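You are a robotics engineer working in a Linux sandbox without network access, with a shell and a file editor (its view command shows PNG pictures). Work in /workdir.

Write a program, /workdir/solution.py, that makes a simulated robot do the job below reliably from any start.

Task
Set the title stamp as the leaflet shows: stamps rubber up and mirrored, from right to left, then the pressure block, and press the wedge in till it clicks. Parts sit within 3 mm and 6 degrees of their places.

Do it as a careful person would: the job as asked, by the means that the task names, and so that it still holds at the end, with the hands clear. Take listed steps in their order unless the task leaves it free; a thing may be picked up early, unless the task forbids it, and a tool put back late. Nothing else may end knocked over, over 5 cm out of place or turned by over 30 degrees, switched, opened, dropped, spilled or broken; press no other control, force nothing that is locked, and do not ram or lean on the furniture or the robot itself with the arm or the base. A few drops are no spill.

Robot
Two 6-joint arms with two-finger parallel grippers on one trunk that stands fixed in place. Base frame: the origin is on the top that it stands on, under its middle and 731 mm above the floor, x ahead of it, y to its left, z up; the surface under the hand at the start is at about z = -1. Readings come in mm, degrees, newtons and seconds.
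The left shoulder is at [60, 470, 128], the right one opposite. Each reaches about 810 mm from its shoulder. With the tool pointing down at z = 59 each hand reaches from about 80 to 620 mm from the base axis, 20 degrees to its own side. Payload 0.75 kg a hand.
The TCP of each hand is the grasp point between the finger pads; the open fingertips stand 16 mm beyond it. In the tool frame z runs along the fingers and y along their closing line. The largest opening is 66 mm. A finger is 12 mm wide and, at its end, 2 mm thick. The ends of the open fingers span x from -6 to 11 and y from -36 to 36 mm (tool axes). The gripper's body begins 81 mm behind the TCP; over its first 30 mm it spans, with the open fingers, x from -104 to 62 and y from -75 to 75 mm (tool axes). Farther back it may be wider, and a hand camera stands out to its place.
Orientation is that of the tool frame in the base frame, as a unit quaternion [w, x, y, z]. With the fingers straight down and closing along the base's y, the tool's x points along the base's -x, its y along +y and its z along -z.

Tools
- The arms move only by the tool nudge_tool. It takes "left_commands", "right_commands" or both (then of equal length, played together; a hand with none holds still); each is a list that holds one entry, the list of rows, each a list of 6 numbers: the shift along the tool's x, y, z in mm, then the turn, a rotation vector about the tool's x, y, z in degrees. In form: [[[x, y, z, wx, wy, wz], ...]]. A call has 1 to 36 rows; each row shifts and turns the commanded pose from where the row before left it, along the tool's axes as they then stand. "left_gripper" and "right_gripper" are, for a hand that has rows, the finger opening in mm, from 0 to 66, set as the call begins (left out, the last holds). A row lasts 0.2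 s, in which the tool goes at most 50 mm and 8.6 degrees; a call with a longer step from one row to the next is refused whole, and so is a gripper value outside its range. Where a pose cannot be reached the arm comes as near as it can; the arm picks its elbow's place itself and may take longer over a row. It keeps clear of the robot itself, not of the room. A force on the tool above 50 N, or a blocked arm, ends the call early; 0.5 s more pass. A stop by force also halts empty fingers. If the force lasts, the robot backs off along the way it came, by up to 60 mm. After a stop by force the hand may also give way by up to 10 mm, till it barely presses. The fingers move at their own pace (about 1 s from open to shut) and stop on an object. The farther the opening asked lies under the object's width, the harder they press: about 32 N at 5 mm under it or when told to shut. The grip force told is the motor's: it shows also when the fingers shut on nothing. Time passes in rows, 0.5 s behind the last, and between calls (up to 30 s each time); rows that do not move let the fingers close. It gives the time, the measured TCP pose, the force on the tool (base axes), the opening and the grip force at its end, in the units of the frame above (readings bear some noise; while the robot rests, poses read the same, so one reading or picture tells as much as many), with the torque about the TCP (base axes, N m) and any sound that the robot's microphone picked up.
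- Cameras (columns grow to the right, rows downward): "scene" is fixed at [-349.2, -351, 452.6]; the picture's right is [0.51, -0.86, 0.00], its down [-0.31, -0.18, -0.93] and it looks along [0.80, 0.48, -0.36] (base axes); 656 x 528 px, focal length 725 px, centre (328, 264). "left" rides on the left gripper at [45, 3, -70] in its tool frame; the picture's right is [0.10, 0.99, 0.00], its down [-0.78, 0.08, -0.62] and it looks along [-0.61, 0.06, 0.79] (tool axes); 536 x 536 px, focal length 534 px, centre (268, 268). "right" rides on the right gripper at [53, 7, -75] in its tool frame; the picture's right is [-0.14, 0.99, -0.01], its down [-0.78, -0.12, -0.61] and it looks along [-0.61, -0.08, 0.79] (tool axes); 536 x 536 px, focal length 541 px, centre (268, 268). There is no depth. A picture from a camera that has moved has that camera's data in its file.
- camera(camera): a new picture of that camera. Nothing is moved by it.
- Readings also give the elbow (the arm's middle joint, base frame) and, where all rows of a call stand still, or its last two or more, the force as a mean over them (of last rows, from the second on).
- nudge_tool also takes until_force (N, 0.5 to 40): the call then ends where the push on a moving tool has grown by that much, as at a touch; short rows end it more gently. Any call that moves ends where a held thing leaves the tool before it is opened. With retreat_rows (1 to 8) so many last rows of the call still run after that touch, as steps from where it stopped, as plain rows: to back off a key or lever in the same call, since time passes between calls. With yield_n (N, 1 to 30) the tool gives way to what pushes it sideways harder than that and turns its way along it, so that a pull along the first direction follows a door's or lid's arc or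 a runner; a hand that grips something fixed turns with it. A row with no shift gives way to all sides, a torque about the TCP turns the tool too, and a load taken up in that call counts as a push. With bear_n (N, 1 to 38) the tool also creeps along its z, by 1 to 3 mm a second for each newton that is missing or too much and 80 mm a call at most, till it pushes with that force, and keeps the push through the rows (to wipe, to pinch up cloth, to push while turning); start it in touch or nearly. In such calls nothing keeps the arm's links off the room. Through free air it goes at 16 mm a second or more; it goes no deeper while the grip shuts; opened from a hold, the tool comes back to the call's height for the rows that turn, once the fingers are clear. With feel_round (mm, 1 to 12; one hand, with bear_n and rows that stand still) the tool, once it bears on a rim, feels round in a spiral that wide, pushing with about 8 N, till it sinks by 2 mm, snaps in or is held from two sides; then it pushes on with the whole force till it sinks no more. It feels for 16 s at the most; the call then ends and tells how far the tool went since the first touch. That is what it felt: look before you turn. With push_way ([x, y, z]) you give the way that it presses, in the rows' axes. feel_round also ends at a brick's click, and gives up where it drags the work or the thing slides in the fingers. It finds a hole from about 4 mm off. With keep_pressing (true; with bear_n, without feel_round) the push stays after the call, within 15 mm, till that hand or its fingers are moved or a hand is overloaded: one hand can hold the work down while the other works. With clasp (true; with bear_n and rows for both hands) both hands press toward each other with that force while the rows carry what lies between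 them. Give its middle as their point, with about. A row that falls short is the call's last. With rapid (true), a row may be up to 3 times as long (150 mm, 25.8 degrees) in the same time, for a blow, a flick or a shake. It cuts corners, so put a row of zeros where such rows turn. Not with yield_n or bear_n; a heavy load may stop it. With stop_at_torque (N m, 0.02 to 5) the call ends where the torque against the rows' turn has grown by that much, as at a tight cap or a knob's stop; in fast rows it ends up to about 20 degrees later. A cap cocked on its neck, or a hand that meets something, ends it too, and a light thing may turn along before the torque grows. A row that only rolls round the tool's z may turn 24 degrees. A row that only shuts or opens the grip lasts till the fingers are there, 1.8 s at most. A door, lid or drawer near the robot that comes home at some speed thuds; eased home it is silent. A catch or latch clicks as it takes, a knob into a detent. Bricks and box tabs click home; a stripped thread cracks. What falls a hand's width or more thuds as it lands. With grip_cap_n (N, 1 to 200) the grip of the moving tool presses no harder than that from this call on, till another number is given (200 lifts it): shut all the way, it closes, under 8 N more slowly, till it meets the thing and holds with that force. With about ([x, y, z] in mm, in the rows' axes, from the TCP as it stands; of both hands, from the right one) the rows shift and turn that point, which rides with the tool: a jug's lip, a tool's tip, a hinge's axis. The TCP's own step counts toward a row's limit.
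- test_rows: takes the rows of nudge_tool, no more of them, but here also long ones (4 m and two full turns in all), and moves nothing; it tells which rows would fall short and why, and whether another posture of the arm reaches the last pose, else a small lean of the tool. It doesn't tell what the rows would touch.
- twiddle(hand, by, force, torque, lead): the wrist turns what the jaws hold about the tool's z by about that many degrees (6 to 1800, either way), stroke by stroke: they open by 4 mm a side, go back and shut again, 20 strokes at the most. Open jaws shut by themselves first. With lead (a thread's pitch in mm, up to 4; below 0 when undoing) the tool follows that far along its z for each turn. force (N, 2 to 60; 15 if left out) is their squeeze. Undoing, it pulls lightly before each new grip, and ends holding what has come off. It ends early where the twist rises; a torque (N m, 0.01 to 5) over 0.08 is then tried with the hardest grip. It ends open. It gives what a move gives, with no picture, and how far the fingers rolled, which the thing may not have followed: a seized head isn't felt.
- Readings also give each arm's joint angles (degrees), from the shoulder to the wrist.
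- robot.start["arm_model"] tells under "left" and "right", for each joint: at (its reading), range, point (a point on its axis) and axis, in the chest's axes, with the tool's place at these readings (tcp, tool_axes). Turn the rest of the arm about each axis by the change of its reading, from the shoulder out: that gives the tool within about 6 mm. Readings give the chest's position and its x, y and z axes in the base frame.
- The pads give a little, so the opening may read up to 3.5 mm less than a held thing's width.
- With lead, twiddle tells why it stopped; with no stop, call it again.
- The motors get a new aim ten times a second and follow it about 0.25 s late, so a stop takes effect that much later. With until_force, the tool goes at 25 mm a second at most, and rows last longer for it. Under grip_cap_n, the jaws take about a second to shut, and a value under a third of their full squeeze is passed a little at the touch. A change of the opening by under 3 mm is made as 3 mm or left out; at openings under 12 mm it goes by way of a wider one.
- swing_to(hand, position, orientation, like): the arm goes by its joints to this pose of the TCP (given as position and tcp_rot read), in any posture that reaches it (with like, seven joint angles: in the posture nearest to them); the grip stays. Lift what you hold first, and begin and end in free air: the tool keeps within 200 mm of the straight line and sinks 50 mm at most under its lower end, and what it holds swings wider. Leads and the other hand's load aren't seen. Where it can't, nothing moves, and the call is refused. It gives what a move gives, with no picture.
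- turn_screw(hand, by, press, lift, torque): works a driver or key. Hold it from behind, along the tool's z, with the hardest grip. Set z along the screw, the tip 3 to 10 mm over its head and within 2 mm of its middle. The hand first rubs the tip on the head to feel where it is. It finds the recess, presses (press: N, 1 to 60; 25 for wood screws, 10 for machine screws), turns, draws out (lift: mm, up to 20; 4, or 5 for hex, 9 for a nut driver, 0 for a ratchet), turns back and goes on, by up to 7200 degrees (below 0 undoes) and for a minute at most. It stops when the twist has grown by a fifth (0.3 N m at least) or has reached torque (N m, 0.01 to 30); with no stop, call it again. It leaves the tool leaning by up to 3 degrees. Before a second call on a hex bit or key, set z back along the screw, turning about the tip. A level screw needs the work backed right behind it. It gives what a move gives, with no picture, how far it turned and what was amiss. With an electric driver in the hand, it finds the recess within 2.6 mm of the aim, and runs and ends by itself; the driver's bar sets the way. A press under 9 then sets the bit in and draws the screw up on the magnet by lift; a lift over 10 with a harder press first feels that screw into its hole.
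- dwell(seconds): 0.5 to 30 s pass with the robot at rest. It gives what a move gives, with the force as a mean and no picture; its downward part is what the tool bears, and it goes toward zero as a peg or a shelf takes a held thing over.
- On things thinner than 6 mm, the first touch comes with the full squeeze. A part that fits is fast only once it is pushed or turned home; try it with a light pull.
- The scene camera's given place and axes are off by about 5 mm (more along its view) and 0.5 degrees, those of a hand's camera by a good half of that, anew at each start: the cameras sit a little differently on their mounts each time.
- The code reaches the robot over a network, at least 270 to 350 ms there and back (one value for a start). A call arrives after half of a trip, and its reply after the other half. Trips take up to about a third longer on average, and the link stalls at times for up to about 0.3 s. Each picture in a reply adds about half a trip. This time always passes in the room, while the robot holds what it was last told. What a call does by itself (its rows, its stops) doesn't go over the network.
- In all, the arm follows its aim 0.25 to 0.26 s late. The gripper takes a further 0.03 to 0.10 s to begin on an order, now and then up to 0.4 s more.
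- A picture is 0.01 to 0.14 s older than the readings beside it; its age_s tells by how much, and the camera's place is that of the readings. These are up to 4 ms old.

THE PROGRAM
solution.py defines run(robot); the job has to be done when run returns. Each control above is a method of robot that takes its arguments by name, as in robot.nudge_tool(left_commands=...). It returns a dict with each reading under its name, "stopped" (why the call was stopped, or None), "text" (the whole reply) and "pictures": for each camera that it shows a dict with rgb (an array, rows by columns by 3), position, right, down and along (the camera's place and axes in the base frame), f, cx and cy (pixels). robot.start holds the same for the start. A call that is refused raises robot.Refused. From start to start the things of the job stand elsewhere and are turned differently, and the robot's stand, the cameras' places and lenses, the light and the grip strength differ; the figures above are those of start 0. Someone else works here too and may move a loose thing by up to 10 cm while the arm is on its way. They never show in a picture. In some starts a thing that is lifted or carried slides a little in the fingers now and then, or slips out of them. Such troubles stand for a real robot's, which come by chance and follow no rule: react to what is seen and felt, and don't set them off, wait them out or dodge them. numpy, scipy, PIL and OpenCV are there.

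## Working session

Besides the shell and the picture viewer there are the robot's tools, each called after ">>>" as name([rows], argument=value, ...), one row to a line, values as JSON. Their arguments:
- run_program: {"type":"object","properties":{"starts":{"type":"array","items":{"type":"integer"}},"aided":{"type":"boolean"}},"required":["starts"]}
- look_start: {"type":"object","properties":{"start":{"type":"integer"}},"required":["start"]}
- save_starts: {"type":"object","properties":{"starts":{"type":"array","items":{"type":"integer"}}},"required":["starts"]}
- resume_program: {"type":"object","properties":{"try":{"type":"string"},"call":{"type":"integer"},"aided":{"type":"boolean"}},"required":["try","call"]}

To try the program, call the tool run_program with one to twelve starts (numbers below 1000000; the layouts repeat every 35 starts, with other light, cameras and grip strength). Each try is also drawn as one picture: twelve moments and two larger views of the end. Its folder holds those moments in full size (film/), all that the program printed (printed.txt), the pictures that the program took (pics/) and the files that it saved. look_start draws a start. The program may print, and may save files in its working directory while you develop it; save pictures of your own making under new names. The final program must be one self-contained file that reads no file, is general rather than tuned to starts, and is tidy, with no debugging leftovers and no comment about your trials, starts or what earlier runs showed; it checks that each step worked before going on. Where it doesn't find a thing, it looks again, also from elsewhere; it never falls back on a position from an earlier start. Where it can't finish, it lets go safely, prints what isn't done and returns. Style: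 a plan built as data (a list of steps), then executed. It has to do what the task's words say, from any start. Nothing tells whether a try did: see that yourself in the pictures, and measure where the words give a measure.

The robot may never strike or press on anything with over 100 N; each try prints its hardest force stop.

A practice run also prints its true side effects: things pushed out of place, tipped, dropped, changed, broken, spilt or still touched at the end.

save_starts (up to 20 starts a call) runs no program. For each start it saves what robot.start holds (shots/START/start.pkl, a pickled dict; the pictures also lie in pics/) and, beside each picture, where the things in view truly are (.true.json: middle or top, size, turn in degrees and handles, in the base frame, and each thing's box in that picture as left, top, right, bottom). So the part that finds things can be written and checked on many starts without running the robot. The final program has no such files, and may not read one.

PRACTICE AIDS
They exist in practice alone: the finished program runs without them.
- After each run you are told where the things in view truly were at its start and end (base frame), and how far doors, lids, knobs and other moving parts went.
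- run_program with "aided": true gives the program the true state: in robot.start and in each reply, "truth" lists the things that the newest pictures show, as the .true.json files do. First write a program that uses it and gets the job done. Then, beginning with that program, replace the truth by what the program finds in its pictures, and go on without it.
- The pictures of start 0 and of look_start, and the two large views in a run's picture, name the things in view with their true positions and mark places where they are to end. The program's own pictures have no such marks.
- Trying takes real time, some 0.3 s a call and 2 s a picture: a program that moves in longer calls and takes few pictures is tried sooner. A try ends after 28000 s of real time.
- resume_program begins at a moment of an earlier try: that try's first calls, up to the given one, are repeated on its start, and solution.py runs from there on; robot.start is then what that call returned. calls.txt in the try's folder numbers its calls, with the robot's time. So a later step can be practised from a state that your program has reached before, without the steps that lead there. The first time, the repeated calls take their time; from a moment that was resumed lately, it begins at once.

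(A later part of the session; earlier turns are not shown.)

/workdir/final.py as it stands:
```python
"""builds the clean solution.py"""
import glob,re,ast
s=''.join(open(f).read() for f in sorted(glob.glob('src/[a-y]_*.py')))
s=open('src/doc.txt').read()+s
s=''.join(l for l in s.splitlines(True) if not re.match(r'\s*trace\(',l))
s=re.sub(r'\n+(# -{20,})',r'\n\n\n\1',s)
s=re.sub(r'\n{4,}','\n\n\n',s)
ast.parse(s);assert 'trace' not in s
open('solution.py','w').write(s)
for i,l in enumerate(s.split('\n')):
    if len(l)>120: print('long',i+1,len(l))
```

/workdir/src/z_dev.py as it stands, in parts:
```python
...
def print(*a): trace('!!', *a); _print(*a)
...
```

>>> run_program(starts=[717887,296453,854214,414685,915466,795347,968598,852049,751285,611391,36762,967273])

```text
start 717887: the program ran to its end; ended at 827 s after 379 calls; force stops 0; side effects: none; picture: runs/031_start717887/film.png
truly, at the start (base frame, mm): letter stamp middle [376.0, 305.0, 25.0], turned 68.0 degrees; letter stamp middle [266.0, -160.0, 25.0], turned 90.0 degrees; letter stamp middle [241.0, 237.0, 25.0], turned -138.0 degrees; letter stamp middle [337.0, -274.0, 25.0], turned 163.0 degrees; letter stamp middle [313.0, 404.0, 25.0], turned 88.0 degrees; heart stamp middle [206.0, -101.0, 25.0], turned -157.0 degrees; letter stamp middle [368.0, 213.0, 25.0], turned 24.0 degrees; letter stamp middle [218.0, -253.0, 25.0], turned 171.0 degrees; star stamp middle [455.0, 171.0, 25.0], turned 124.0 degrees; letter stamp middle [352.0, -66.0, 25.0], turned -135.0 degrees; letter stamp middle [227.0, 308.0, 25.0], turned 170.0 degrees; pressure block middle [454.0, 62.0, 23.0], turned 85.0 degrees; locking wedge middle [394.0, -17.0, 15.0], turned -98.0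 degrees; spare peg middle [329.0, -166.0, 25.0], turned -104.0 degrees; stamp holder middle [289.0, 75.0, 21.0], turned -91.0 degrees; setting board middle [319.0, 74.0, 6.0], turned -91.0 degrees
truly, at the end (base frame, mm): letter stamp middle [291.0, 133.0, 35.0], turned -91.0 degrees; letter stamp middle [288.0, -11.0, 35.0], turned 89.0 degrees; letter stamp middle [289.0, 7.0, 35.0], turned -91.0 degrees; letter stamp middle [289.0, 25.0, 35.0], turned -91.0 degrees; letter stamp middle [289.0, 43.0, 35.0], turned 89.0 degrees; heart stamp middle [289.0, 61.0, 35.0], turned -91.0 degrees; letter stamp middle [290.0, 79.0, 35.0], turned 89.0 degrees; letter stamp middle [290.0, 97.0, 35.0], turned -91.0 degrees; star stamp middle [291.0, 115.0, 35.0], turned -91.0 degrees; letter stamp middle [287.0, -29.0, 35.0], turned -91.0 degrees; letter stamp middle [291.0, 151.0, 35.0], turned -91.0 degrees; pressure block middle [292.0, 167.0, 33.0], turned -91.0 degrees; locking wedge middle [292.0, 180.0, 37.0], turned 89.0 degrees; spare peg middle [270.0, 375.0, 25.0], turned -99.0 degrees; pink baby t-shirt middle [310.0, -472.0, 15.0], its own corners (two of the hem, then the upper outer ends) [[357.0, -500.0, -6.0], [296.0, -529.0, -6.0], [262.0, -500.0, -7.0], [390.0, -406.0, -7.0]], the middle of its top edge [281.0, -479.0, 22.0], 28% lying open; spare peg middle [329.0, -166.0, 25.0], turned -104.0 degrees
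The title is set and the wedge has clicked.

start 296453: the program ran to its end; ended at 917 s after 413 calls; force stops 0; side effects: none; picture: runs/031_start296453/film.png
truly, at the start (base frame, mm): letter stamp middle [300.0, 221.0, 24.0], turned 139.0 degrees; letter stamp middle [222.0, -253.0, 24.0], turned 50.0 degrees; letter stamp middle [178.0, 143.0, 24.0], turned -173.0 degrees; letter stamp middle [355.0, -316.0, 24.0], turned 163.0 degrees; letter stamp middle [274.0, 296.0, 24.0], turned -91.0 degrees; heart stamp middle [188.0, -110.0, 24.0], turned 36.0 degrees; letter stamp middle [332.0, 139.0, 24.0], turned 61.0 degrees; letter stamp middle [272.0, -307.0, 24.0], turned 177.0 degrees; star stamp middle [438.0, 42.0, 24.0], turned -35.0 degrees; letter stamp middle [294.0, -180.0, 24.0], turned -176.0 degrees; letter stamp middle [158.0, 215.0, 24.0], turned 104.0 degrees; pressure block middle [375.0, -8.0, 23.0], turned 151.0 degrees; locking wedge middle [422.0, -59.0, 15.0], turned 163.0 degrees; stamp holder middle [278.0, -10.0, 21.0], turned -85.0 degrees; setting board middle [308.0, -7.0, 5.0], turned -85.0 degrees; spare peg middle [344.0, -245.0, 24.0], turned -98.0 degrees
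truly, at the end (base frame, mm): letter stamp middle [274.0, 49.0, 34.0], turned -85.0 degrees; letter stamp middle [286.0, -94.0, 34.0], turned 95.0 degrees; letter stamp middle [285.0, -76.0, 34.0], turned -85.0 degrees; letter stamp middle [283.0, -59.0, 34.0], turned -85.0 degrees; letter stamp middle [281.0, -41.0, 34.0], turned -85.0 degrees; heart stamp middle [280.0, -23.0, 34.0], turned -85.0 degrees; letter stamp middle [279.0, -5.0, 34.0], turned 95.0 degrees; letter stamp middle [276.0, 13.0, 34.0], turned -85.0 degrees; star stamp middle [275.0, 31.0, 34.0], turned -85.0 degrees; letter stamp middle [287.0, -112.0, 34.0], turned -85.0 degrees; letter stamp middle [272.0, 67.0, 34.0], turned -85.0 degrees; pressure block middle [271.0, 83.0, 33.0], turned 95.0 degrees; locking wedge middle [270.0, 96.0, 36.0], turned 95.0 degrees; spare peg middle [228.0, 287.0, 24.0], turned -93.0 degrees; spare peg middle [344.0, -245.0, 24.0], turned -98.0 degrees; pink baby t-shirt middle [356.0, -551.0, 14.0], its own corners (two of the hem, then the upper outer ends) [[406.0, -574.0, -7.0], [349.0, -609.0, -7.0], [311.0, -584.0, -7.0], [429.0, -477.0, -7.0]], the middle of its top edge [328.0, -561.0, 22.0], 28% lying open
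N: it is no longer where it was
The title is set and the wedge has clicked.

start 854214: the program ran to its end; ended at 940 s after 423 calls; force stops 0; side effects: none; picture: runs/031_start854214/film.png
truly, at the start (base frame, mm): letter stamp middle [298.0, 225.0, 31.0], turned 29.0 degrees; letter stamp middle [255.0, -288.0, 31.0], turned -92.0 degrees; letter stamp middle [176.0, 146.0, 31.0], turned 105.0 degrees; letter stamp middle [385.0, -368.0, 31.0], turned 22.0 degrees; letter stamp middle [338.0, 252.0, 31.0], turned 136.0 degrees; heart stamp middle [291.0, -204.0, 31.0], turned -126.0 degrees; letter stamp middle [339.0, 133.0, 31.0], turned 125.0 degrees; letter stamp middle [266.0, -336.0, 31.0], turned 1.0 degrees; star stamp middle [434.0, 23.0, 31.0], turned 134.0 degrees; letter stamp middle [347.0, -219.0, 31.0], turned -154.0 degrees; letter stamp middle [217.0, 242.0, 31.0], turned -13.0 degrees; pressure block middle [387.0, 5.0, 29.0], turned 23.0 degrees; locking wedge middle [442.0, -36.0, 21.0], turned -16.0 degrees; spare peg middle [354.0, -254.0, 31.0], turned -98.0 degrees; stamp holder middle [288.0, -19.0, 27.0], turned -85.0 degrees; setting board middle [318.0, -16.0, 12.0], turned -85.0 degrees
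truly, at the end (base frame, mm): letter stamp middle [283.0, 40.0, 41.0], turned -85.0 degrees; letter stamp middle [296.0, -104.0, 41.0], turned -85.0 degrees; letter stamp middle [294.0, -86.0, 41.0], turned 95.0 degrees; letter stamp middle [292.0, -68.0, 41.0], turned -85.0 degrees; letter stamp middle [291.0, -50.0, 41.0], turned 95.0 degrees; heart stamp middle [289.0, -32.0, 41.0], turned -85.0 degrees; letter stamp middle [288.0, -14.0, 41.0], turned 95.0 degrees; letter stamp middle [286.0, 4.0, 41.0], turned -85.0 degrees; star stamp middle [285.0, 22.0, 41.0], turned -85.0 degrees; letter stamp middle [297.0, -121.0, 41.0], turned -85.0 degrees; letter stamp middle [281.0, 58.0, 41.0], turned -85.0 degrees; pressure block middle [280.0, 74.0, 39.0], turned -85.0 degrees; locking wedge middle [279.0, 87.0, 42.0], turned 94.0 degrees; spare peg middle [236.0, 278.0, 31.0], turned -93.0 degrees; spare peg middle [354.0, -254.0, 31.0], turned -98.0 degrees; pink baby t-shirt middle [368.0, -560.0, 20.0], its own corners (two of the hem, then the upper outer ends) [[418.0, -583.0, 0.0], [360.0, -618.0, 0.0], [323.0, -593.0, -1.0], [440.0, -486.0, -1.0]], the middle of its top edge [340.0, -570.0, 28.0], 28% lying open
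The title is set and the wedge has clicked.

start 414685: the program ran to its end; ended at 1193 s after 488 calls; force stops 0; side effects: none; picture: runs/031_start414685/film.png
truly, at the start (base frame, mm): letter stamp middle [216.0, 228.0, 24.0], turned -174.0 degrees; letter stamp middle [145.0, 92.0, 24.0], turned -72.0 degrees; letter stamp middle [353.0, -355.0, 24.0], turned 85.0 degrees; letter stamp middle [170.0, 277.0, 24.0], turned -119.0 degrees; heart stamp middle [190.0, -155.0, 24.0], turned 91.0 degrees; letter stamp middle [250.0, 159.0, 24.0], turned -162.0 degrees; letter stamp middle [255.0, -277.0, 24.0], turned -77.0 degrees; star stamp middle [347.0, 37.0, 24.0], turned 54.0 degrees; letter stamp middle [302.0, -192.0, 24.0], turned -165.0 degrees; letter stamp middle [151.0, 221.0, 24.0], turned 131.0 degrees; pressure block middle [398.0, 10.0, 22.0], turned 51.0 degrees; locking wedge middle [388.0, -47.0, 14.0], turned 134.0 degrees; spare peg middle [314.0, -232.0, 24.0], turned -91.0 degrees; title stamp leaflet middle [514.0, 64.0, 124.0], turned -78.0 degrees; stamp holder middle [220.0, -6.0, 20.0], turned -78.0 degrees; setting board middle [249.0, 0.0, 5.0], turned -78.0 degrees
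truly, at the end (base frame, mm): letter stamp middle [208.0, 51.0, 34.0], turned -78.0 degrees; letter stamp middle [238.0, -90.0, 34.0], turned -78.0 degrees; letter stamp middle [234.0, -72.0, 34.0], turned 102.0 degrees; letter stamp middle [230.0, -54.0, 34.0], turned -78.0 degrees; letter stamp middle [227.0, -37.0, 34.0], turned -78.0 degrees; heart stamp middle [223.0, -19.0, 34.0], turned -78.0 degrees; letter stamp middle [219.0, -2.0, 34.0], turned 102.0 degrees; letter stamp middle [215.0, 16.0, 34.0], turned -78.0 degrees; star stamp middle [212.0, 34.0, 34.0], turned -78.0 degrees; letter stamp middle [242.0, -107.0, 34.0], turned -78.0 degrees; letter stamp middle [205.0, 69.0, 34.0], turned -78.0 degrees; pressure block middle [201.0, 85.0, 32.0], turned 102.0 degrees; locking wedge middle [198.0, 97.0, 36.0], turned 102.0 degrees; spare peg middle [133.0, 282.0, 24.0], turned -86.0 degrees; spare peg middle [314.0, -232.0, 24.0], turned -91.0 degrees; pink baby t-shirt middle [364.0, -534.0, 14.0], its own corners (two of the hem, then the upper outer ends) [[416.0, -550.0, -7.0], [364.0, -593.0, -7.0], [324.0, -572.0, -8.0], [427.0, -452.0, -8.0]], the middle of its top edge [337.0, -547.0, 21.0], 28% lying open
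The title is set and the wedge has clicked.

start 915466: the program ran to its end; ended at 1010 s after 442 calls; force stops 0; side effects: none; picture: runs/031_start915466/film.png
truly, at the start (base frame, mm): letter stamp middle [350.0, 236.0, 25.0], turned 28.0 degrees; letter stamp middle [277.0, -249.0, 25.0], turned -108.0 degrees; letter stamp middle [257.0, 137.0, 25.0], turned -57.0 degrees; letter stamp middle [349.0, -309.0, 25.0], turned -23.0 degrees; letter stamp middle [353.0, 318.0, 25.0], turned 173.0 degrees; heart stamp middle [233.0, -209.0, 25.0], turned -128.0 degrees; letter stamp middle [353.0, 201.0, 25.0], turned 126.0 degrees; letter stamp middle [210.0, -269.0, 25.0], turned 10.0 degrees; star stamp middle [385.0, 46.0, 25.0], turned 176.0 degrees; letter stamp middle [317.0, -194.0, 25.0], turned -27.0 degrees; letter stamp middle [281.0, 264.0, 25.0], turned -37.0 degrees; pressure block middle [448.0, 20.0, 23.0], turned 105.0 degrees; locking wedge middle [452.0, -169.0, 15.0], turned 24.0 degrees; spare peg middle [354.0, -221.0, 25.0], turned -102.0 degrees; stamp holder middle [305.0, 18.0, 21.0], turned -89.0 degrees; setting board middle [335.0, 19.0, 6.0], turned -89.0 degrees
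truly, at the end (base frame, mm): letter stamp middle [304.0, 78.0, 35.0], turned -89.0 degrees; letter stamp middle [306.0, -66.0, 35.0], turned -89.0 degrees; letter stamp middle [306.0, -48.0, 35.0], turned -89.0 degrees; letter stamp middle [305.0, -30.0, 35.0], turned -89.0 degrees; letter stamp middle [305.0, -12.0, 35.0], turned 91.0 degrees; heart stamp middle [305.0, 6.0, 35.0], turned -89.0 degrees; letter stamp middle [305.0, 24.0, 35.0], turned 91.0 degrees; letter stamp middle [304.0, 42.0, 35.0], turned -89.0 degrees; star stamp middle [304.0, 60.0, 35.0], turned -89.0 degrees; letter stamp middle [306.0, -84.0, 35.0], turned -89.0 degrees; letter stamp middle [303.0, 96.0, 35.0], turned -89.0 degrees; pressure block middle [303.0, 112.0, 33.0], turned 91.0 degrees; locking wedge middle [303.0, 125.0, 37.0], turned 90.0 degrees; spare peg middle [275.0, 318.0, 25.0], turned -97.0 degrees; pink baby t-shirt middle [346.0, -527.0, 15.0], its own corners (two of the hem, then the upper outer ends) [[394.0, -553.0, -6.0], [334.0, -585.0, -6.0], [299.0, -557.0, -7.0], [423.0, -459.0, -7.0]], the middle of its top edge [317.0, -535.0, 22.0], 28% lying open; spare peg middle [354.0, -221.0, 25.0], turned -102.0 degrees
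M: it is no longer where it was
The title is set and the wedge has clicked.

start 795347: the program ran to its end; ended at 897 s after 403 calls; force stops 0; side effects: none; picture: runs/031_start795347/film.png
truly, at the start (base frame, mm): letter stamp middle [385.0, 228.0, 28.0], turned -36.0 degrees; letter stamp middle [161.0, -234.0, 28.0], turned -175.0 degrees; letter stamp middle [236.0, 162.0, 28.0], turned -31.0 degrees; letter stamp middle [348.0, -288.0, 28.0], turned -122.0 degrees; letter stamp middle [386.0, 321.0, 28.0], turned -42.0 degrees; heart stamp middle [194.0, -191.0, 28.0], turned -6.0 degrees; letter stamp middle [400.0, 114.0, 28.0], turned -61.0 degrees; letter stamp middle [260.0, -345.0, 28.0], turned 102.0 degrees; star stamp middle [441.0, 51.0, 28.0], turned 35.0 degrees; letter stamp middle [354.0, -131.0, 28.0], turned 6.0 degrees; letter stamp middle [297.0, 236.0, 28.0], turned 115.0 degrees; pressure block middle [457.0, -48.0, 26.0], turned -131.0 degrees; locking wedge middle [424.0, -85.0, 18.0], turned 54.0 degrees; spare peg middle [324.0, -246.0, 28.0], turned -110.0 degrees; stamp holder middle [308.0, -3.0, 24.0], turned -97.0 degrees; setting board middle [337.0, -6.0, 9.0], turned -97.0 degrees
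truly, at the end (base frame, mm): letter stamp middle [315.0, 56.0, 38.0], turned -97.0 degrees; letter stamp middle [298.0, -87.0, 38.0], turned -97.0 degrees; letter stamp middle [300.0, -69.0, 38.0], turned 83.0 degrees; letter stamp middle [302.0, -51.0, 38.0], turned -97.0 degrees; letter stamp middle [304.0, -33.0, 38.0], turned 83.0 degrees; heart stamp middle [306.0, -15.0, 38.0], turned -97.0 degrees; letter stamp middle [309.0, 3.0, 38.0], turned -97.0 degrees; letter stamp middle [311.0, 20.0, 38.0], turned -97.0 degrees; star stamp middle [313.0, 38.0, 38.0], turned -97.0 degrees; letter stamp middle [296.0, -105.0, 38.0], turned -97.0 degrees; letter stamp middle [317.0, 74.0, 38.0], turned -97.0 degrees; pressure block middle [319.0, 90.0, 36.0], turned -97.0 degrees; locking wedge middle [320.0, 103.0, 39.0], turned 83.0 degrees; spare peg middle [319.0, 298.0, 28.0], turned -105.0 degrees; spare peg middle [324.0, -246.0, 28.0], turned -110.0 degrees; pink baby t-shirt middle [274.0, -548.0, 17.0], its own corners (two of the hem, then the upper outer ends) [[318.0, -581.0, -3.0], [255.0, -604.0, -3.0], [223.0, -572.0, -4.0], [360.0, -491.0, -4.0]], the middle of its top edge [244.0, -552.0, 25.0], 28% lying open
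The title is set and the wedge has clicked.

start 968598: the program ran to its end; ended at 888 s after 401 calls; force stops 0; side effects: none; picture: runs/031_start968598/film.png
truly, at the start (base frame, mm): letter stamp middle [363.0, 341.0, 30.0], turned 172.0 degrees; letter stamp middle [234.0, -156.0, 30.0], turned -17.0 degrees; letter stamp middle [230.0, 282.0, 30.0], turned 33.0 degrees; letter stamp middle [300.0, -168.0, 30.0], turned 14.0 degrees; letter stamp middle [422.0, 414.0, 30.0], turned 143.0 degrees; heart stamp middle [171.0, -18.0, 30.0], turned -167.0 degrees; letter stamp middle [363.0, 286.0, 30.0], turned -139.0 degrees; letter stamp middle [184.0, -204.0, 30.0], turned -98.0 degrees; star stamp middle [408.0, 243.0, 30.0], turned -66.0 degrees; letter stamp middle [351.0, -24.0, 30.0], turned -168.0 degrees; letter stamp middle [297.0, 390.0, 30.0], turned -147.0 degrees; pressure block middle [461.0, 113.0, 28.0], turned -92.0 degrees; locking wedge middle [400.0, 56.0, 20.0], turned -143.0 degrees; spare peg middle [311.0, -121.0, 30.0], turned -111.0 degrees; stamp holder middle [300.0, 123.0, 26.0], turned -98.0 degrees; setting board middle [330.0, 119.0, 10.0], turned -98.0 degrees
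truly, at the end (base frame, mm): letter stamp middle [309.0, 181.0, 40.0], turned -98.0 degrees; letter stamp middle [288.0, 39.0, 40.0], turned -98.0 degrees; letter stamp middle [291.0, 57.0, 40.0], turned -98.0 degrees; letter stamp middle [293.0, 75.0, 40.0], turned -98.0 degrees; letter stamp middle [296.0, 92.0, 40.0], turned 82.0 degrees; heart stamp middle [299.0, 110.0, 40.0], turned -98.0 degrees; letter stamp middle [301.0, 128.0, 40.0], turned -98.0 degrees; letter stamp middle [304.0, 146.0, 40.0], turned -98.0 degrees; star stamp middle [307.0, 164.0, 40.0], turned -98.0 degrees; letter stamp middle [285.0, 21.0, 40.0], turned -98.0 degrees; letter stamp middle [312.0, 199.0, 40.0], turned -98.0 degrees; pressure block middle [314.0, 215.0, 38.0], turned 82.0 degrees; locking wedge middle [316.0, 228.0, 41.0], turned 83.0 degrees; spare peg middle [318.0, 424.0, 30.0], turned -106.0 degrees; pink baby t-shirt middle [255.0, -422.0, 19.0], its own corners (two of the hem, then the upper outer ends) [[298.0, -455.0, -1.0], [234.0, -477.0, -1.0], [203.0, -444.0, -2.0], [342.0, -367.0, -2.0]], the middle of its top edge [225.0, -425.0, 27.0], 28% lying open; stamp holder middle [300.0, 123.0, 26.0], turned -98.0 degrees
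The title is set and the wedge has clicked.

start 852049: the program ran to its end; ended at 925 s after 416 calls; force stops 0; side effects: none; picture: runs/031_start852049/film.png
truly, at the start (base frame, mm): letter stamp middle [315.0, 263.0, 24.0], turned -176.0 degrees; letter stamp middle [257.0, -228.0, 24.0], turned 116.0 degrees; letter stamp middle [218.0, 174.0, 24.0], turned 18.0 degrees; letter stamp middle [332.0, -350.0, 24.0], turned 36.0 degrees; heart stamp middle [241.0, -187.0, 24.0], turned 8.0 degrees; letter stamp middle [321.0, 200.0, 24.0], turned 31.0 degrees; letter stamp middle [254.0, -350.0, 24.0], turned -87.0 degrees; star stamp middle [359.0, 108.0, 24.0], turned -99.0 degrees; letter stamp middle [282.0, -191.0, 24.0], turned 176.0 degrees; letter stamp middle [218.0, 255.0, 24.0], turned 40.0 degrees; pressure block middle [426.0, 26.0, 22.0], turned 151.0 degrees; locking wedge middle [403.0, -47.0, 14.0], turned -112.0 degrees; spare peg middle [318.0, -234.0, 24.0], turned -104.0 degrees; stamp holder middle [276.0, 6.0, 20.0], turned -91.0 degrees; setting board middle [306.0, 6.0, 5.0], turned -91.0 degrees; spare peg middle [254.0, 306.0, 24.0], turned -99.0 degrees
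truly, at the end (base frame, mm): letter stamp middle [277.0, 65.0, 34.0], turned -91.0 degrees; letter stamp middle [274.0, -79.0, 34.0], turned 89.0 degrees; letter stamp middle [275.0, -61.0, 34.0], turned 89.0 degrees; letter stamp middle [275.0, -43.0, 34.0], turned -91.0 degrees; letter stamp middle [275.0, -25.0, 34.0], turned -91.0 degrees; heart stamp middle [275.0, -7.0, 34.0], turned -91.0 degrees; letter stamp middle [276.0, 11.0, 34.0], turned 89.0 degrees; letter stamp middle [276.0, 29.0, 34.0], turned -91.0 degrees; star stamp middle [277.0, 47.0, 34.0], turned -91.0 degrees; letter stamp middle [274.0, -97.0, 34.0], turned -91.0 degrees; letter stamp middle [277.0, 83.0, 34.0], turned -91.0 degrees; pressure block middle [277.0, 99.0, 32.0], turned 89.0 degrees; locking wedge middle [277.0, 112.0, 35.0], turned 89.0 degrees; spare peg middle [254.0, 306.0, 24.0], turned -99.0 degrees; pink baby t-shirt middle [302.0, -540.0, 14.0], its own corners (two of the hem, then the upper outer ends) [[349.0, -568.0, -7.0], [288.0, -597.0, -7.0], [254.0, -569.0, -8.0], [381.0, -474.0, -8.0]], the middle of its top edge [273.0, -547.0, 21.0], 28% lying open; spare peg middle [318.0, -234.0, 24.0], turned -104.0 degrees
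heart: it is no longer where it was
The title is set and the wedge has clicked.

start 751285: the program ran to its end; ended at 913 s after 409 calls; force stops 0; side effects: none; picture: runs/031_start751285/film.png
truly, at the start (base frame, mm): letter stamp middle [340.0, 140.0, 30.0], turned -52.0 degrees; letter stamp middle [231.0, -399.0, 30.0], turned 26.0 degrees; letter stamp middle [205.0, 61.0, 30.0], turned -127.0 degrees; letter stamp middle [318.0, -488.0, 30.0], turned 160.0 degrees; letter stamp middle [329.0, 187.0, 30.0], turned -169.0 degrees; heart stamp middle [178.0, -349.0, 30.0], turned 136.0 degrees; letter stamp middle [342.0, 51.0, 30.0], turned -158.0 degrees; letter stamp middle [205.0, -423.0, 30.0], turned 137.0 degrees; star stamp middle [341.0, -16.0, 30.0], turned 161.0 degrees; letter stamp middle [336.0, -292.0, 30.0], turned 8.0 degrees; letter stamp middle [183.0, 151.0, 30.0], turned 111.0 degrees; pressure block middle [364.0, -88.0, 28.0], turned 135.0 degrees; locking wedge middle [395.0, -182.0, 20.0], turned 94.0 degrees; spare peg middle [345.0, -344.0, 30.0], turned -101.0 degrees; pink baby t-shirt middle [341.0, -650.0, 19.0], its own corners (two of the hem, then the upper outer ends) [[389.0, -676.0, -1.0], [330.0, -708.0, -1.0], [294.0, -681.0, -2.0], [417.0, -581.0, -2.0]], the middle of its top edge [312.0, -659.0, 27.0], 28% lying open; spare peg middle [260.0, 194.0, 30.0], turned -96.0 degrees
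truly, at the end (base frame, mm): letter stamp middle [292.0, -47.0, 40.0], turned -88.0 degrees; letter stamp middle [296.0, -191.0, 40.0], turned 92.0 degrees; letter stamp middle [295.0, -173.0, 40.0], turned -88.0 degrees; letter stamp middle [295.0, -155.0, 40.0], turned -88.0 degrees; letter stamp middle [295.0, -137.0, 40.0], turned 92.0 degrees; heart stamp middle [294.0, -119.0, 40.0], turned -88.0 degrees; letter stamp middle [293.0, -101.0, 40.0], turned 92.0 degrees; letter stamp middle [293.0, -83.0, 40.0], turned -88.0 degrees; star stamp middle [292.0, -65.0, 40.0], turned -88.0 degrees; letter stamp middle [296.0, -209.0, 40.0], turned -88.0 degrees; letter stamp middle [291.0, -29.0, 40.0], turned -88.0 degrees; pressure block middle [291.0, -13.0, 38.0], turned -88.0 degrees; locking wedge middle [291.0, 0.0, 41.0], turned 92.0 degrees; spare peg middle [345.0, -344.0, 30.0], turned -101.0 degrees; spare peg middle [260.0, 194.0, 30.0], turned -96.0 degrees; stamp holder middle [294.0, -106.0, 26.0], turned -88.0 degrees
E: it is no longer where it was
The title is set and the wedge has clicked.

start 611391: the program ran to its end; ended at 879 s after 382 calls; force stops 0; side effects: none; picture: runs/031_start611391/film.png
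truly, at the start (base frame, mm): letter stamp middle [297.0, 191.0, 33.0], turned -43.0 degrees; letter stamp middle [255.0, -294.0, 33.0], turned -129.0 degrees; letter stamp middle [188.0, 121.0, 33.0], turned 100.0 degrees; letter stamp middle [330.0, -332.0, 33.0], turned -55.0 degrees; letter stamp middle [256.0, 263.0, 33.0], turned 50.0 degrees; heart stamp middle [251.0, -213.0, 33.0], turned 72.0 degrees; letter stamp middle [333.0, 99.0, 33.0], turned 54.0 degrees; letter stamp middle [231.0, -409.0, 33.0], turned -106.0 degrees; star stamp middle [381.0, 62.0, 33.0], turned 104.0 degrees; letter stamp middle [304.0, -190.0, 33.0], turned 88.0 degrees; letter stamp middle [201.0, 193.0, 33.0], turned -95.0 degrees; pressure block middle [401.0, -52.0, 31.0], turned 57.0 degrees; locking wedge middle [379.0, -158.0, 23.0], turned -46.0 degrees; spare peg middle [331.0, -286.0, 33.0], turned -97.0 degrees; stamp holder middle [263.0, -51.0, 29.0], turned -84.0 degrees; setting board middle [293.0, -49.0, 13.0], turned -84.0 degrees
truly, at the end (base frame, mm): letter stamp middle [258.0, 7.0, 43.0], turned -85.0 degrees; letter stamp middle [271.0, -136.0, 43.0], turned -85.0 degrees; letter stamp middle [269.0, -118.0, 43.0], turned -85.0 degrees; letter stamp middle [268.0, -100.0, 43.0], turned -85.0 degrees; letter stamp middle [266.0, -82.0, 43.0], turned -85.0 degrees; heart stamp middle [265.0, -65.0, 43.0], turned -85.0 degrees; letter stamp middle [263.0, -47.0, 43.0], turned 95.0 degrees; letter stamp middle [261.0, -29.0, 43.0], turned -85.0 degrees; star stamp middle [259.0, -11.0, 43.0], turned -85.0 degrees; letter stamp middle [273.0, -154.0, 43.0], turned -85.0 degrees; letter stamp middle [256.0, 25.0, 43.0], turned -85.0 degrees; pressure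 block middle [254.0, 41.0, 41.0], turned -85.0 degrees; locking wedge middle [253.0, 54.0, 44.0], turned 95.0 degrees; spare peg middle [331.0, -286.0, 33.0], turned -97.0 degrees; spare peg middle [209.0, 245.0, 33.0], turned -92.0 degrees; pink baby t-shirt middle [347.0, -592.0, 22.0], its own corners (two of the hem, then the upper outer ends) [[397.0, -614.0, 2.0], [340.0, -650.0, 2.0], [302.0, -625.0, 1.0], [419.0, -518.0, 1.0]], the middle of its top edge [319.0, -602.0, 30.0], 28% lying open
heart: it is no longer where it was
The title is set and the wedge has clicked.

start 36762: the program ran to its end; ended at 961 s after 438 calls; force stops 0; side effects: none; picture: runs/031_start36762/film.png
truly, at the start (base frame, mm): letter stamp middle [350.0, 232.0, 23.0], turned 86.0 degrees; letter stamp middle [297.0, -291.0, 23.0], turned 159.0 degrees; letter stamp middle [201.0, 131.0, 23.0], turned 25.0 degrees; letter stamp middle [432.0, -328.0, 23.0], turned 27.0 degrees; letter stamp middle [373.0, 288.0, 23.0], turned 28.0 degrees; heart stamp middle [241.0, -144.0, 23.0], turned 76.0 degrees; letter stamp middle [352.0, 127.0, 23.0], turned 11.0 degrees; letter stamp middle [260.0, -371.0, 23.0], turned -87.0 degrees; star stamp middle [467.0, 61.0, 23.0], turned -31.0 degrees; letter stamp middle [380.0, -137.0, 23.0], turned 43.0 degrees; letter stamp middle [203.0, 174.0, 23.0], turned 93.0 degrees; pressure block middle [452.0, -74.0, 21.0], turned -44.0 degrees; locking wedge middle [481.0, -128.0, 13.0], turned 37.0 degrees; spare peg middle [379.0, -284.0, 23.0], turned -99.0 degrees; stamp holder middle [319.0, -47.0, 19.0], turned -86.0 degrees; spare peg middle [274.0, 251.0, 23.0], turned -94.0 degrees
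truly, at the end (base frame, mm): letter stamp middle [316.0, 12.0, 33.0], turned -86.0 degrees; letter stamp middle [324.0, -132.0, 33.0], turned -86.0 degrees; letter stamp middle [323.0, -114.0, 33.0], turned -86.0 degrees; letter stamp middle [322.0, -96.0, 33.0], turned -86.0 degrees; letter stamp middle [321.0, -78.0, 33.0], turned 94.0 degrees; heart stamp middle [320.0, -60.0, 33.0], turned -86.0 degrees; letter stamp middle [319.0, -42.0, 33.0], turned -86.0 degrees; letter stamp middle [318.0, -24.0, 33.0], turned -86.0 degrees; star stamp middle [317.0, -6.0, 33.0], turned -86.0 degrees; letter stamp middle [325.0, -150.0, 33.0], turned -86.0 degrees; letter stamp middle [314.0, 30.0, 33.0], turned -86.0 degrees; pressure block middle [314.0, 46.0, 31.0], turned 94.0 degrees; locking wedge middle [312.0, 59.0, 34.0], turned 94.0 degrees; spare peg middle [275.0, 251.0, 23.0], turned -94.0 degrees; spare peg middle [379.0, -284.0, 23.0], turned -99.0 degrees; pink baby t-shirt middle [386.0, -589.0, 12.0], its own corners (two of the hem, then the upper outer ends) [[435.0, -614.0, -8.0], [377.0, -648.0, -8.0], [340.0, -622.0, -9.0], [460.0, -518.0, -9.0]], the middle of its top edge [358.0, -599.0, 20.0], 28% lying open
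O: it is no longer where it was
The title is set and the wedge has clicked.

start 967273: the program ran to its end; ended at 899 s after 414 calls; force stops 1, the hardest at 50 N; side effects: none; picture: runs/031_start967273/film.png
truly, at the start (base frame, mm): letter stamp middle [266.0, 223.0, 23.0], turned -10.0 degrees; letter stamp middle [272.0, -293.0, 23.0], turned 68.0 degrees; letter stamp middle [245.0, 116.0, 23.0], turned 144.0 degrees; letter stamp middle [379.0, -308.0, 23.0], turned -88.0 degrees; letter stamp middle [225.0, 329.0, 23.0], turned -79.0 degrees; heart stamp middle [193.0, -193.0, 23.0], turned -153.0 degrees; letter stamp middle [294.0, 160.0, 23.0], turned 4.0 degrees; letter stamp middle [232.0, -344.0, 23.0], turned 177.0 degrees; star stamp middle [342.0, 104.0, 23.0], turned -58.0 degrees; letter stamp middle [378.0, -178.0, 23.0], turned 68.0 degrees; letter stamp middle [194.0, 196.0, 23.0], turned -132.0 degrees; pressure block middle [409.0, -15.0, 21.0], turned 160.0 degrees; locking wedge middle [384.0, -82.0, 13.0], turned -157.0 degrees; spare peg middle [360.0, -253.0, 23.0], turned -91.0 degrees; stamp holder middle [265.0, -28.0, 19.0], turned -78.0 degrees; setting board middle [295.0, -21.0, 4.0], turned -78.0 degrees
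truly, at the end (base frame, mm): letter stamp middle [253.0, 30.0, 33.0], turned -78.0 degrees; letter stamp middle [283.0, -111.0, 33.0], turned 102.0 degrees; letter stamp middle [280.0, -93.0, 33.0], turned 102.0 degrees; letter stamp middle [276.0, -76.0, 33.0], turned -78.0 degrees; letter stamp middle [272.0, -58.0, 33.0], turned 102.0 degrees; heart stamp middle [268.0, -41.0, 33.0], turned -78.0 degrees; letter stamp middle [264.0, -23.0, 33.0], turned -78.0 degrees; letter stamp middle [260.0, -5.0, 33.0], turned -78.0 degrees; star stamp middle [257.0, 12.0, 33.0], turned -78.0 degrees; letter stamp middle [287.0, -129.0, 33.0], turned -78.0 degrees; letter stamp middle [250.0, 47.0, 33.0], turned -78.0 degrees; pressure block middle [246.0, 63.0, 31.0], turned -78.0 degrees; locking wedge middle [244.0, 75.0, 34.0], turned -78.0 degrees; spare peg middle [178.0, 260.0, 23.0], turned -86.0 degrees; spare peg middle [360.0, -253.0, 23.0], turned -91.0 degrees; pink baby t-shirt middle [411.0, -555.0, 13.0], its own corners (two of the hem, then the upper outer ends) [[463.0, -571.0, -8.0], [411.0, -614.0, -8.0], [370.0, -593.0, -9.0], [474.0, -473.0, -9.0]], the middle of its top edge [384.0, -568.0, 20.0], 28% lying open
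The title stamp is not finished: cannot press the wedge: the left arm stopped: stopped in row 3 (left hand): the force on the tool passed its limit at 50 N (the readings are from after the stop); the commanded pose is now the measured one. Not done: press the wedge, check the row.
```

View /workdir/runs/031_start967273/film.png

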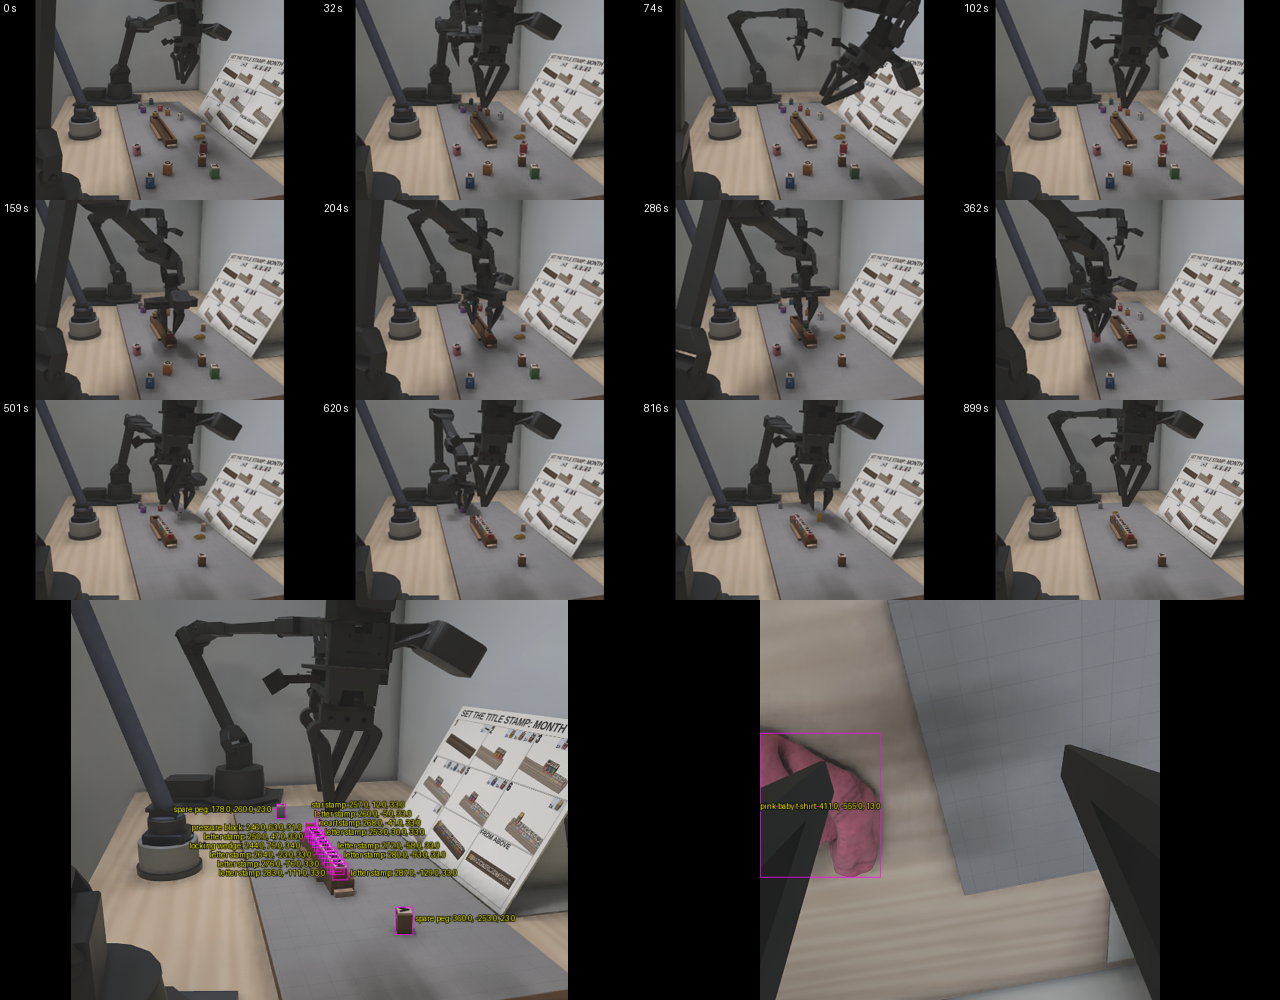

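```bash
cd /workdir
tail -45 runs/031_start967273/calls.txt; ls runs/031_start967273/pics | tail -8; ls runs/031_start967273/film; grep -h -c "  press" runs/030_start*/trace.txt runs/029_start*/trace.txt runs/021_start*/trace.txt | tr '\n' ' '; grep -h "click\|snap" runs/030_start*/trace.txt | grep CALL | cut -c1-200
```

```text
370 817.6 s nudge_tool
371 819.5 s nudge_tool
372 819.8 s camera
373 822.6 s nudge_tool
374 824.4 s nudge_tool
375 826.3 s nudge_tool
376 828.6 s nudge_tool
377 828.9 s camera
378 831.8 s nudge_tool
379 832.1 s camera
380 834.3 s nudge_tool
381 836.4 s nudge_tool
382 836.7 s camera
383 839.0 s nudge_tool
384 840.8 s nudge_tool
385 842.9 s nudge_tool
386 844.8 s nudge_tool
387 846.4 s nudge_tool
388 848.7 s nudge_tool
389 852.0 s nudge_tool
390 852.3 s camera
391 858.5 s nudge_tool
392 860.6 s nudge_tool
393 862.5 s nudge_tool
394 864.4 s nudge_tool
395 865.8 s nudge_tool
396 867.3 s nudge_tool
397 868.8 s nudge_tool
398 870.2 s nudge_tool
399 871.7 s nudge_tool
400 873.1 s nudge_tool
401 874.6 s nudge_tool
402 876.0 s nudge_tool
403 877.5 s nudge_tool
404 879.0 s nudge_tool
405 880.4 s nudge_tool
406 881.9 s nudge_tool
407 883.4 s nudge_tool
408 884.8 s nudge_tool
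409 886.3 s nudge_tool
410 887.7 s nudge_tool
411 889.2 s nudge_tool
412 890.9 s nudge_tool
413 897.0 s nudge_tool
414 898.9 s nudge_tool
426_left.json
426_left.png
428_left.json
428_left.png
431_left.json
431_left.png
439_left.json
439_left.png
00_0s.png
01_32s.png
02_74s.png
03_102s.png
04_159s.png
05_204s.png
06_286s.png
07_362s.png
08_501s.png
09_620s.png
10_816s.png
11_899s.png
4 11 10 3 4 12 7 3 13 13 12 4 8 4 3 10 8 5 10 6 6 6 6 0 8 6 4 10 6 10 7 5 3 2 CALL 384 ['heard: snap']
CALL 412 ['heard: snap']
CALL 400 ['heard: snap']
CALL 416 ['heard: snap']
CALL 396 ['heard: snap']
CALL 420 ['heard: snap']
CALL 481 ['heard: snap']
CALL 406 ['heard: snap']
CALL 413 ['heard: snap']
CALL 418 ['heard: snap']
CALL 428 ['heard: snap']
CALL 431 ['heard: snap']
```

```bash
cd /workdir && ./build.sh && cat build.sh resume.py && for f in runs/030_start*/trace.txt runs/029_start*/trace.txt runs/021_start*/trace.txt; do grep "  press" $f | tail -1; done
```

```text
1816 solution.py
#!/bin/bash
# usage: build.sh [experiment file]  -> dev build;  build.sh final -> clean build
cd /workdir
if [ "$1" = final ]; then python3 final.py; else cat src/[a-y]_*.py $1 src/z_dev.py > solution.py; fi
python3 -c "import solution" && wc -l solution.py
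"""python3 resume.py RUN SNAPINDEX [exp file with def go(job,*args)] -> builds solution.py that restores the job; prints the call to resume at"""
import sys,pickle,base64,zlib,subprocess
n,name,b=pickle.load(open(f'runs/{sys.argv[1]}/snaps.pkl','rb'))[int(sys.argv[2])]
go=open(sys.argv[3]).read() if len(sys.argv)>3 else '''
def go(job, step):
    steps = make_plan('M O N T H heart O F star M E'.split())
    first = [i for i, s in enumerate(steps) if s.action == step.action and s.kind is step.kind and s.loose == step.loose][0]
    carry_out(job, steps[first:])
'''
open('exp/_resume.py','w').write(f'''
import base64,zlib
_CALL={n}
{go}
def run(robot):
    job,args=_loads(zlib.decompress(base64.b64decode({base64.b64encode(zlib.compress(b))!r})),robot)
    go(job,*args)
''')
subprocess.run(['./build.sh','exp/_resume.py']);print('resume',sys.argv[1],'at call',n,name)
  press 6.00 [-0.01 -0.09 -1.02] [0.0, -0.4, 10.7]
  press 20.00 [ 0.19 -0.2  -1.62] [2.7, -2.4, 25.2]
  press 18.00 [-0.73  0.36 -2.56] [1.8, -0.7, 20.3]
  press 4.00 [ 0.49 -0.39 -1.44] [1.4, -1.2, 6.9]
  press 6.00 [-1.34  0.4  -2.89] [-1.3, 4.7, 6.7]
  press 22.00 [-0.08 -0.13 -2.42] [1.4, -3.0, 29.4]
  press 12.00 [-0.07 -0.28 -2.15] [-0.7, -2.0, 17.9]
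  press 4.00 [ 0.45  0.22 -1.8 ] [3.0, -3.3, 10.2]
  press 24.00 [-0.13 -0.46 -3.19] [-0.8, 0.8, 26.0]
  press 24.00 [ 0.04  0.03 -0.6 ] [0.2, -0.2, 25.9]
  press 22.00 [-0.67 -0.33 -1.62] [-1.5, 1.8, 25.3]
  press 6.00 [ 0.49 -0.19 -2.06] [0.3, -0.1, 10.8]
  press 14.00 [-0.24 -0.24 -2.21] [-1.0, 3.8, 18.9]
  press 6.00 [ 0.07 -0.34 -1.88] [-1.4, 2.5, 9.9]
  press 4.00 [-0.08 -0.35 -0.67] [1.1, -1.1, 8.6]
  press 18.00 [-0.69  0.08 -1.71] [0.5, 0.8, 22.7]
  press 14.00 [-0.09  0.45 -1.89] [0.4, -0.8, 17.0]
  press 8.00 [ 0.07  0.83 -1.85] [-0.5, -0.3, 12.1]
  press 18.00 [-0.78 -0.06 -1.77] [0.0, 0.7, 20.5]
  press 10.00 [ 0.01 -0.44 -1.77] [0.8, -0.1, 15.7]
  press 10.00 [-0.61  0.58 -2.  ] [-0.2, 1.5, 14.8]
  press 10.00 [ 0.02  0.06 -2.2 ] [-1.0, 1.8, 12.0]
  press 10.00 [-0.32  0.14 -1.93] [2.5, -3.0, 14.6]
  press 14.00 [-0.5  -0.71 -2.28] [-3.1, 3.4, 18.0]
  press 10.00 [-0.92 -0.26 -2.29] [0.2, 1.5, 13.6]
  press 6.00 [-0.15 -0.04 -1.07] [-0.1, -2.5, 5.7]
  press 18.00 [ 0.14 -0.81 -1.91] [0.5, -2.5, 21.3]
  press 10.00 [ 0.45 -0.38 -1.79] [0.5, -0.9, 15.4]
  press 18.00 [-0.16 -0.27 -2.17] [-1.3, 1.0, 23.7]
  press 12.00 [-0.66  0.37 -1.81] [2.7, -3.6, 17.3]
  press 8.00 [-0.48 -0.1  -1.51] [0.3, 1.2, 12.6]
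  press 4.00 [ 0.02 -0.11 -1.94] [1.6, -3.9, 9.1]
  press 2.00 [ 0.06 -0.07 -1.42] [2.1, -3.4, 5.9]
```

>>> run_program(starts=[967273])

```text
start 967273: the program ran to its end; ended at 960 s after 417 calls; force stops 0; side effects: none; picture: runs/032_start967273/film.png
truly, at the start (base frame, mm): letter stamp middle [266.0, 223.0, 23.0], turned -10.0 degrees; letter stamp middle [272.0, -293.0, 23.0], turned 68.0 degrees; letter stamp middle [245.0, 116.0, 23.0], turned 144.0 degrees; letter stamp middle [379.0, -308.0, 23.0], turned -88.0 degrees; letter stamp middle [225.0, 329.0, 23.0], turned -79.0 degrees; heart stamp middle [193.0, -193.0, 23.0], turned -153.0 degrees; letter stamp middle [294.0, 160.0, 23.0], turned 4.0 degrees; letter stamp middle [232.0, -344.0, 23.0], turned 177.0 degrees; star stamp middle [342.0, 104.0, 23.0], turned -58.0 degrees; letter stamp middle [378.0, -178.0, 23.0], turned 68.0 degrees; letter stamp middle [194.0, 196.0, 23.0], turned -132.0 degrees; pressure block middle [409.0, -15.0, 21.0], turned 160.0 degrees; locking wedge middle [384.0, -82.0, 13.0], turned -157.0 degrees; spare peg middle [360.0, -253.0, 23.0], turned -91.0 degrees; stamp holder middle [265.0, -28.0, 19.0], turned -78.0 degrees; setting board middle [295.0, -21.0, 4.0], turned -78.0 degrees
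truly, at the end (base frame, mm): letter stamp middle [253.0, 30.0, 33.0], turned -78.0 degrees; letter stamp middle [284.0, -111.0, 33.0], turned 102.0 degrees; letter stamp middle [280.0, -93.0, 33.0], turned 102.0 degrees; letter stamp middle [276.0, -76.0, 33.0], turned -78.0 degrees; letter stamp middle [272.0, -58.0, 33.0], turned -78.0 degrees; heart stamp middle [268.0, -40.0, 33.0], turned -78.0 degrees; letter stamp middle [265.0, -23.0, 33.0], turned -78.0 degrees; letter stamp middle [260.0, -5.0, 33.0], turned -78.0 degrees; star stamp middle [257.0, 13.0, 33.0], turned -78.0 degrees; letter stamp middle [287.0, -128.0, 33.0], turned -78.0 degrees; letter stamp middle [250.0, 48.0, 33.0], turned -78.0 degrees; pressure block middle [246.0, 63.0, 31.0], turned -78.0 degrees; locking wedge middle [244.0, 76.0, 34.0], turned 102.0 degrees; spare peg middle [178.0, 260.0, 23.0], turned -86.0 degrees; spare peg middle [360.0, -253.0, 23.0], turned -91.0 degrees; pink baby t-shirt middle [411.0, -555.0, 13.0], its own corners (two of the hem, then the upper outer ends) [[463.0, -571.0, -8.0], [411.0, -614.0, -8.0], [370.0, -593.0, -9.0], [474.0, -473.0, -9.0]], the middle of its top edge [384.0, -568.0, 20.0], 28% lying open
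H: it is no longer where it was
The title is set and the wedge has clicked.
cpu 93 calls 417
```

```bash
cd /workdir && grep "  press" runs/032_start967273/trace.txt | tail -3; grep -B12 -m1 "  press" runs/032_start967273/trace.txt | cut -c1-160; cat > solution.py <<'E'
def run(robot):
    print(robot.start["text"])
    r = robot.camera(camera="left")
    print(r["text"][:300])
    T = r["truth"]; T = T["things"] if isinstance(T, dict) else T
    for t in T:
        if t["name"] in ("locking wedge", "pressure block", "stamp holder"): print(t)
    robot.camera(camera="scene")
E
```

```text
  press 2.00 [ 1.31 -0.71 -1.2 ] [1.6, -4.5, 8.3]
  press 4.00 [ 1.08 -0.52 -1.31] [2.5, -4.5, 11.2]
  press 6.00 [-0.57 -0.76 -2.01] [1.2, -3.9, 8.9]
wedge [-44.87 -88.53   5.  ] left [-105.5    0.    26. ] [-0.   -0.61 -0.79] [ 0.79  0.   -0.61] [-0.61  0.   -0.79]
    refit [366] wedge [ 0.05 -0.4   0.    0.    0.   -0.24] 0.79 of 0.79 0.44 0.79 0.79 0.76 0.38 0.79 seen 1.00 paint 0.49 glyph -
    refit [370] wedge [ 0.09 -0.21  0.   -0.    0.   -0.15] 0.74 of 0.74 0.44 0.74 0.74 0.75 0.51 0.74 seen 1.00 paint 0.49 glyph -
    refit [375] wedge [-0.65  0.09  1.44  0.46  2.5  -0.55] 0.97 of 0.95 0.97 0.99 0.94 0.99 0.95 0.76 seen 0.64 paint 0.49 glyph -
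SNAP 25 375 insert
    refit [377] wedge [ 0.31  0.1  -0.81  0.06  0.5   0.72] 0.95 of 0.85 0.86 0.97 0.95 0.95 0.90 0.86 seen 0.68 paint 0.97 glyph -
    refit [380] wedge [-0.05  0.03  0.01 -0.02 -0.11  0.03] 0.89 of 0.93 0.90 0.88 0.89 0.83 0.87 0.89 seen 0.63 paint 0.97 glyph -
  rim [ 0.41  0.16 15.68  0.17 -0.08  0.1 ]
  in [ 0.93  0.53  1.04 -0.03 -0.12  0.23] [-0.7, 1.0, 4.1]
  slid [ 0.83  0.79  0.66 -0.08 -0.22  0.12] [-6.1, 10.9, 8.3]
    refit [392] wedge [-0.7   0.24  1.5   0.05  0.66 -0.04] 0.87 of 0.87 0.86 0.88 0.88 0.86 0.56 0.49 seen 0.63 paint 0.85 glyph -
SNAP 26 392 press
  press 0.00 [ 1.24 -0.67  0.42] [-0.5, -1.3, 2.1]
```

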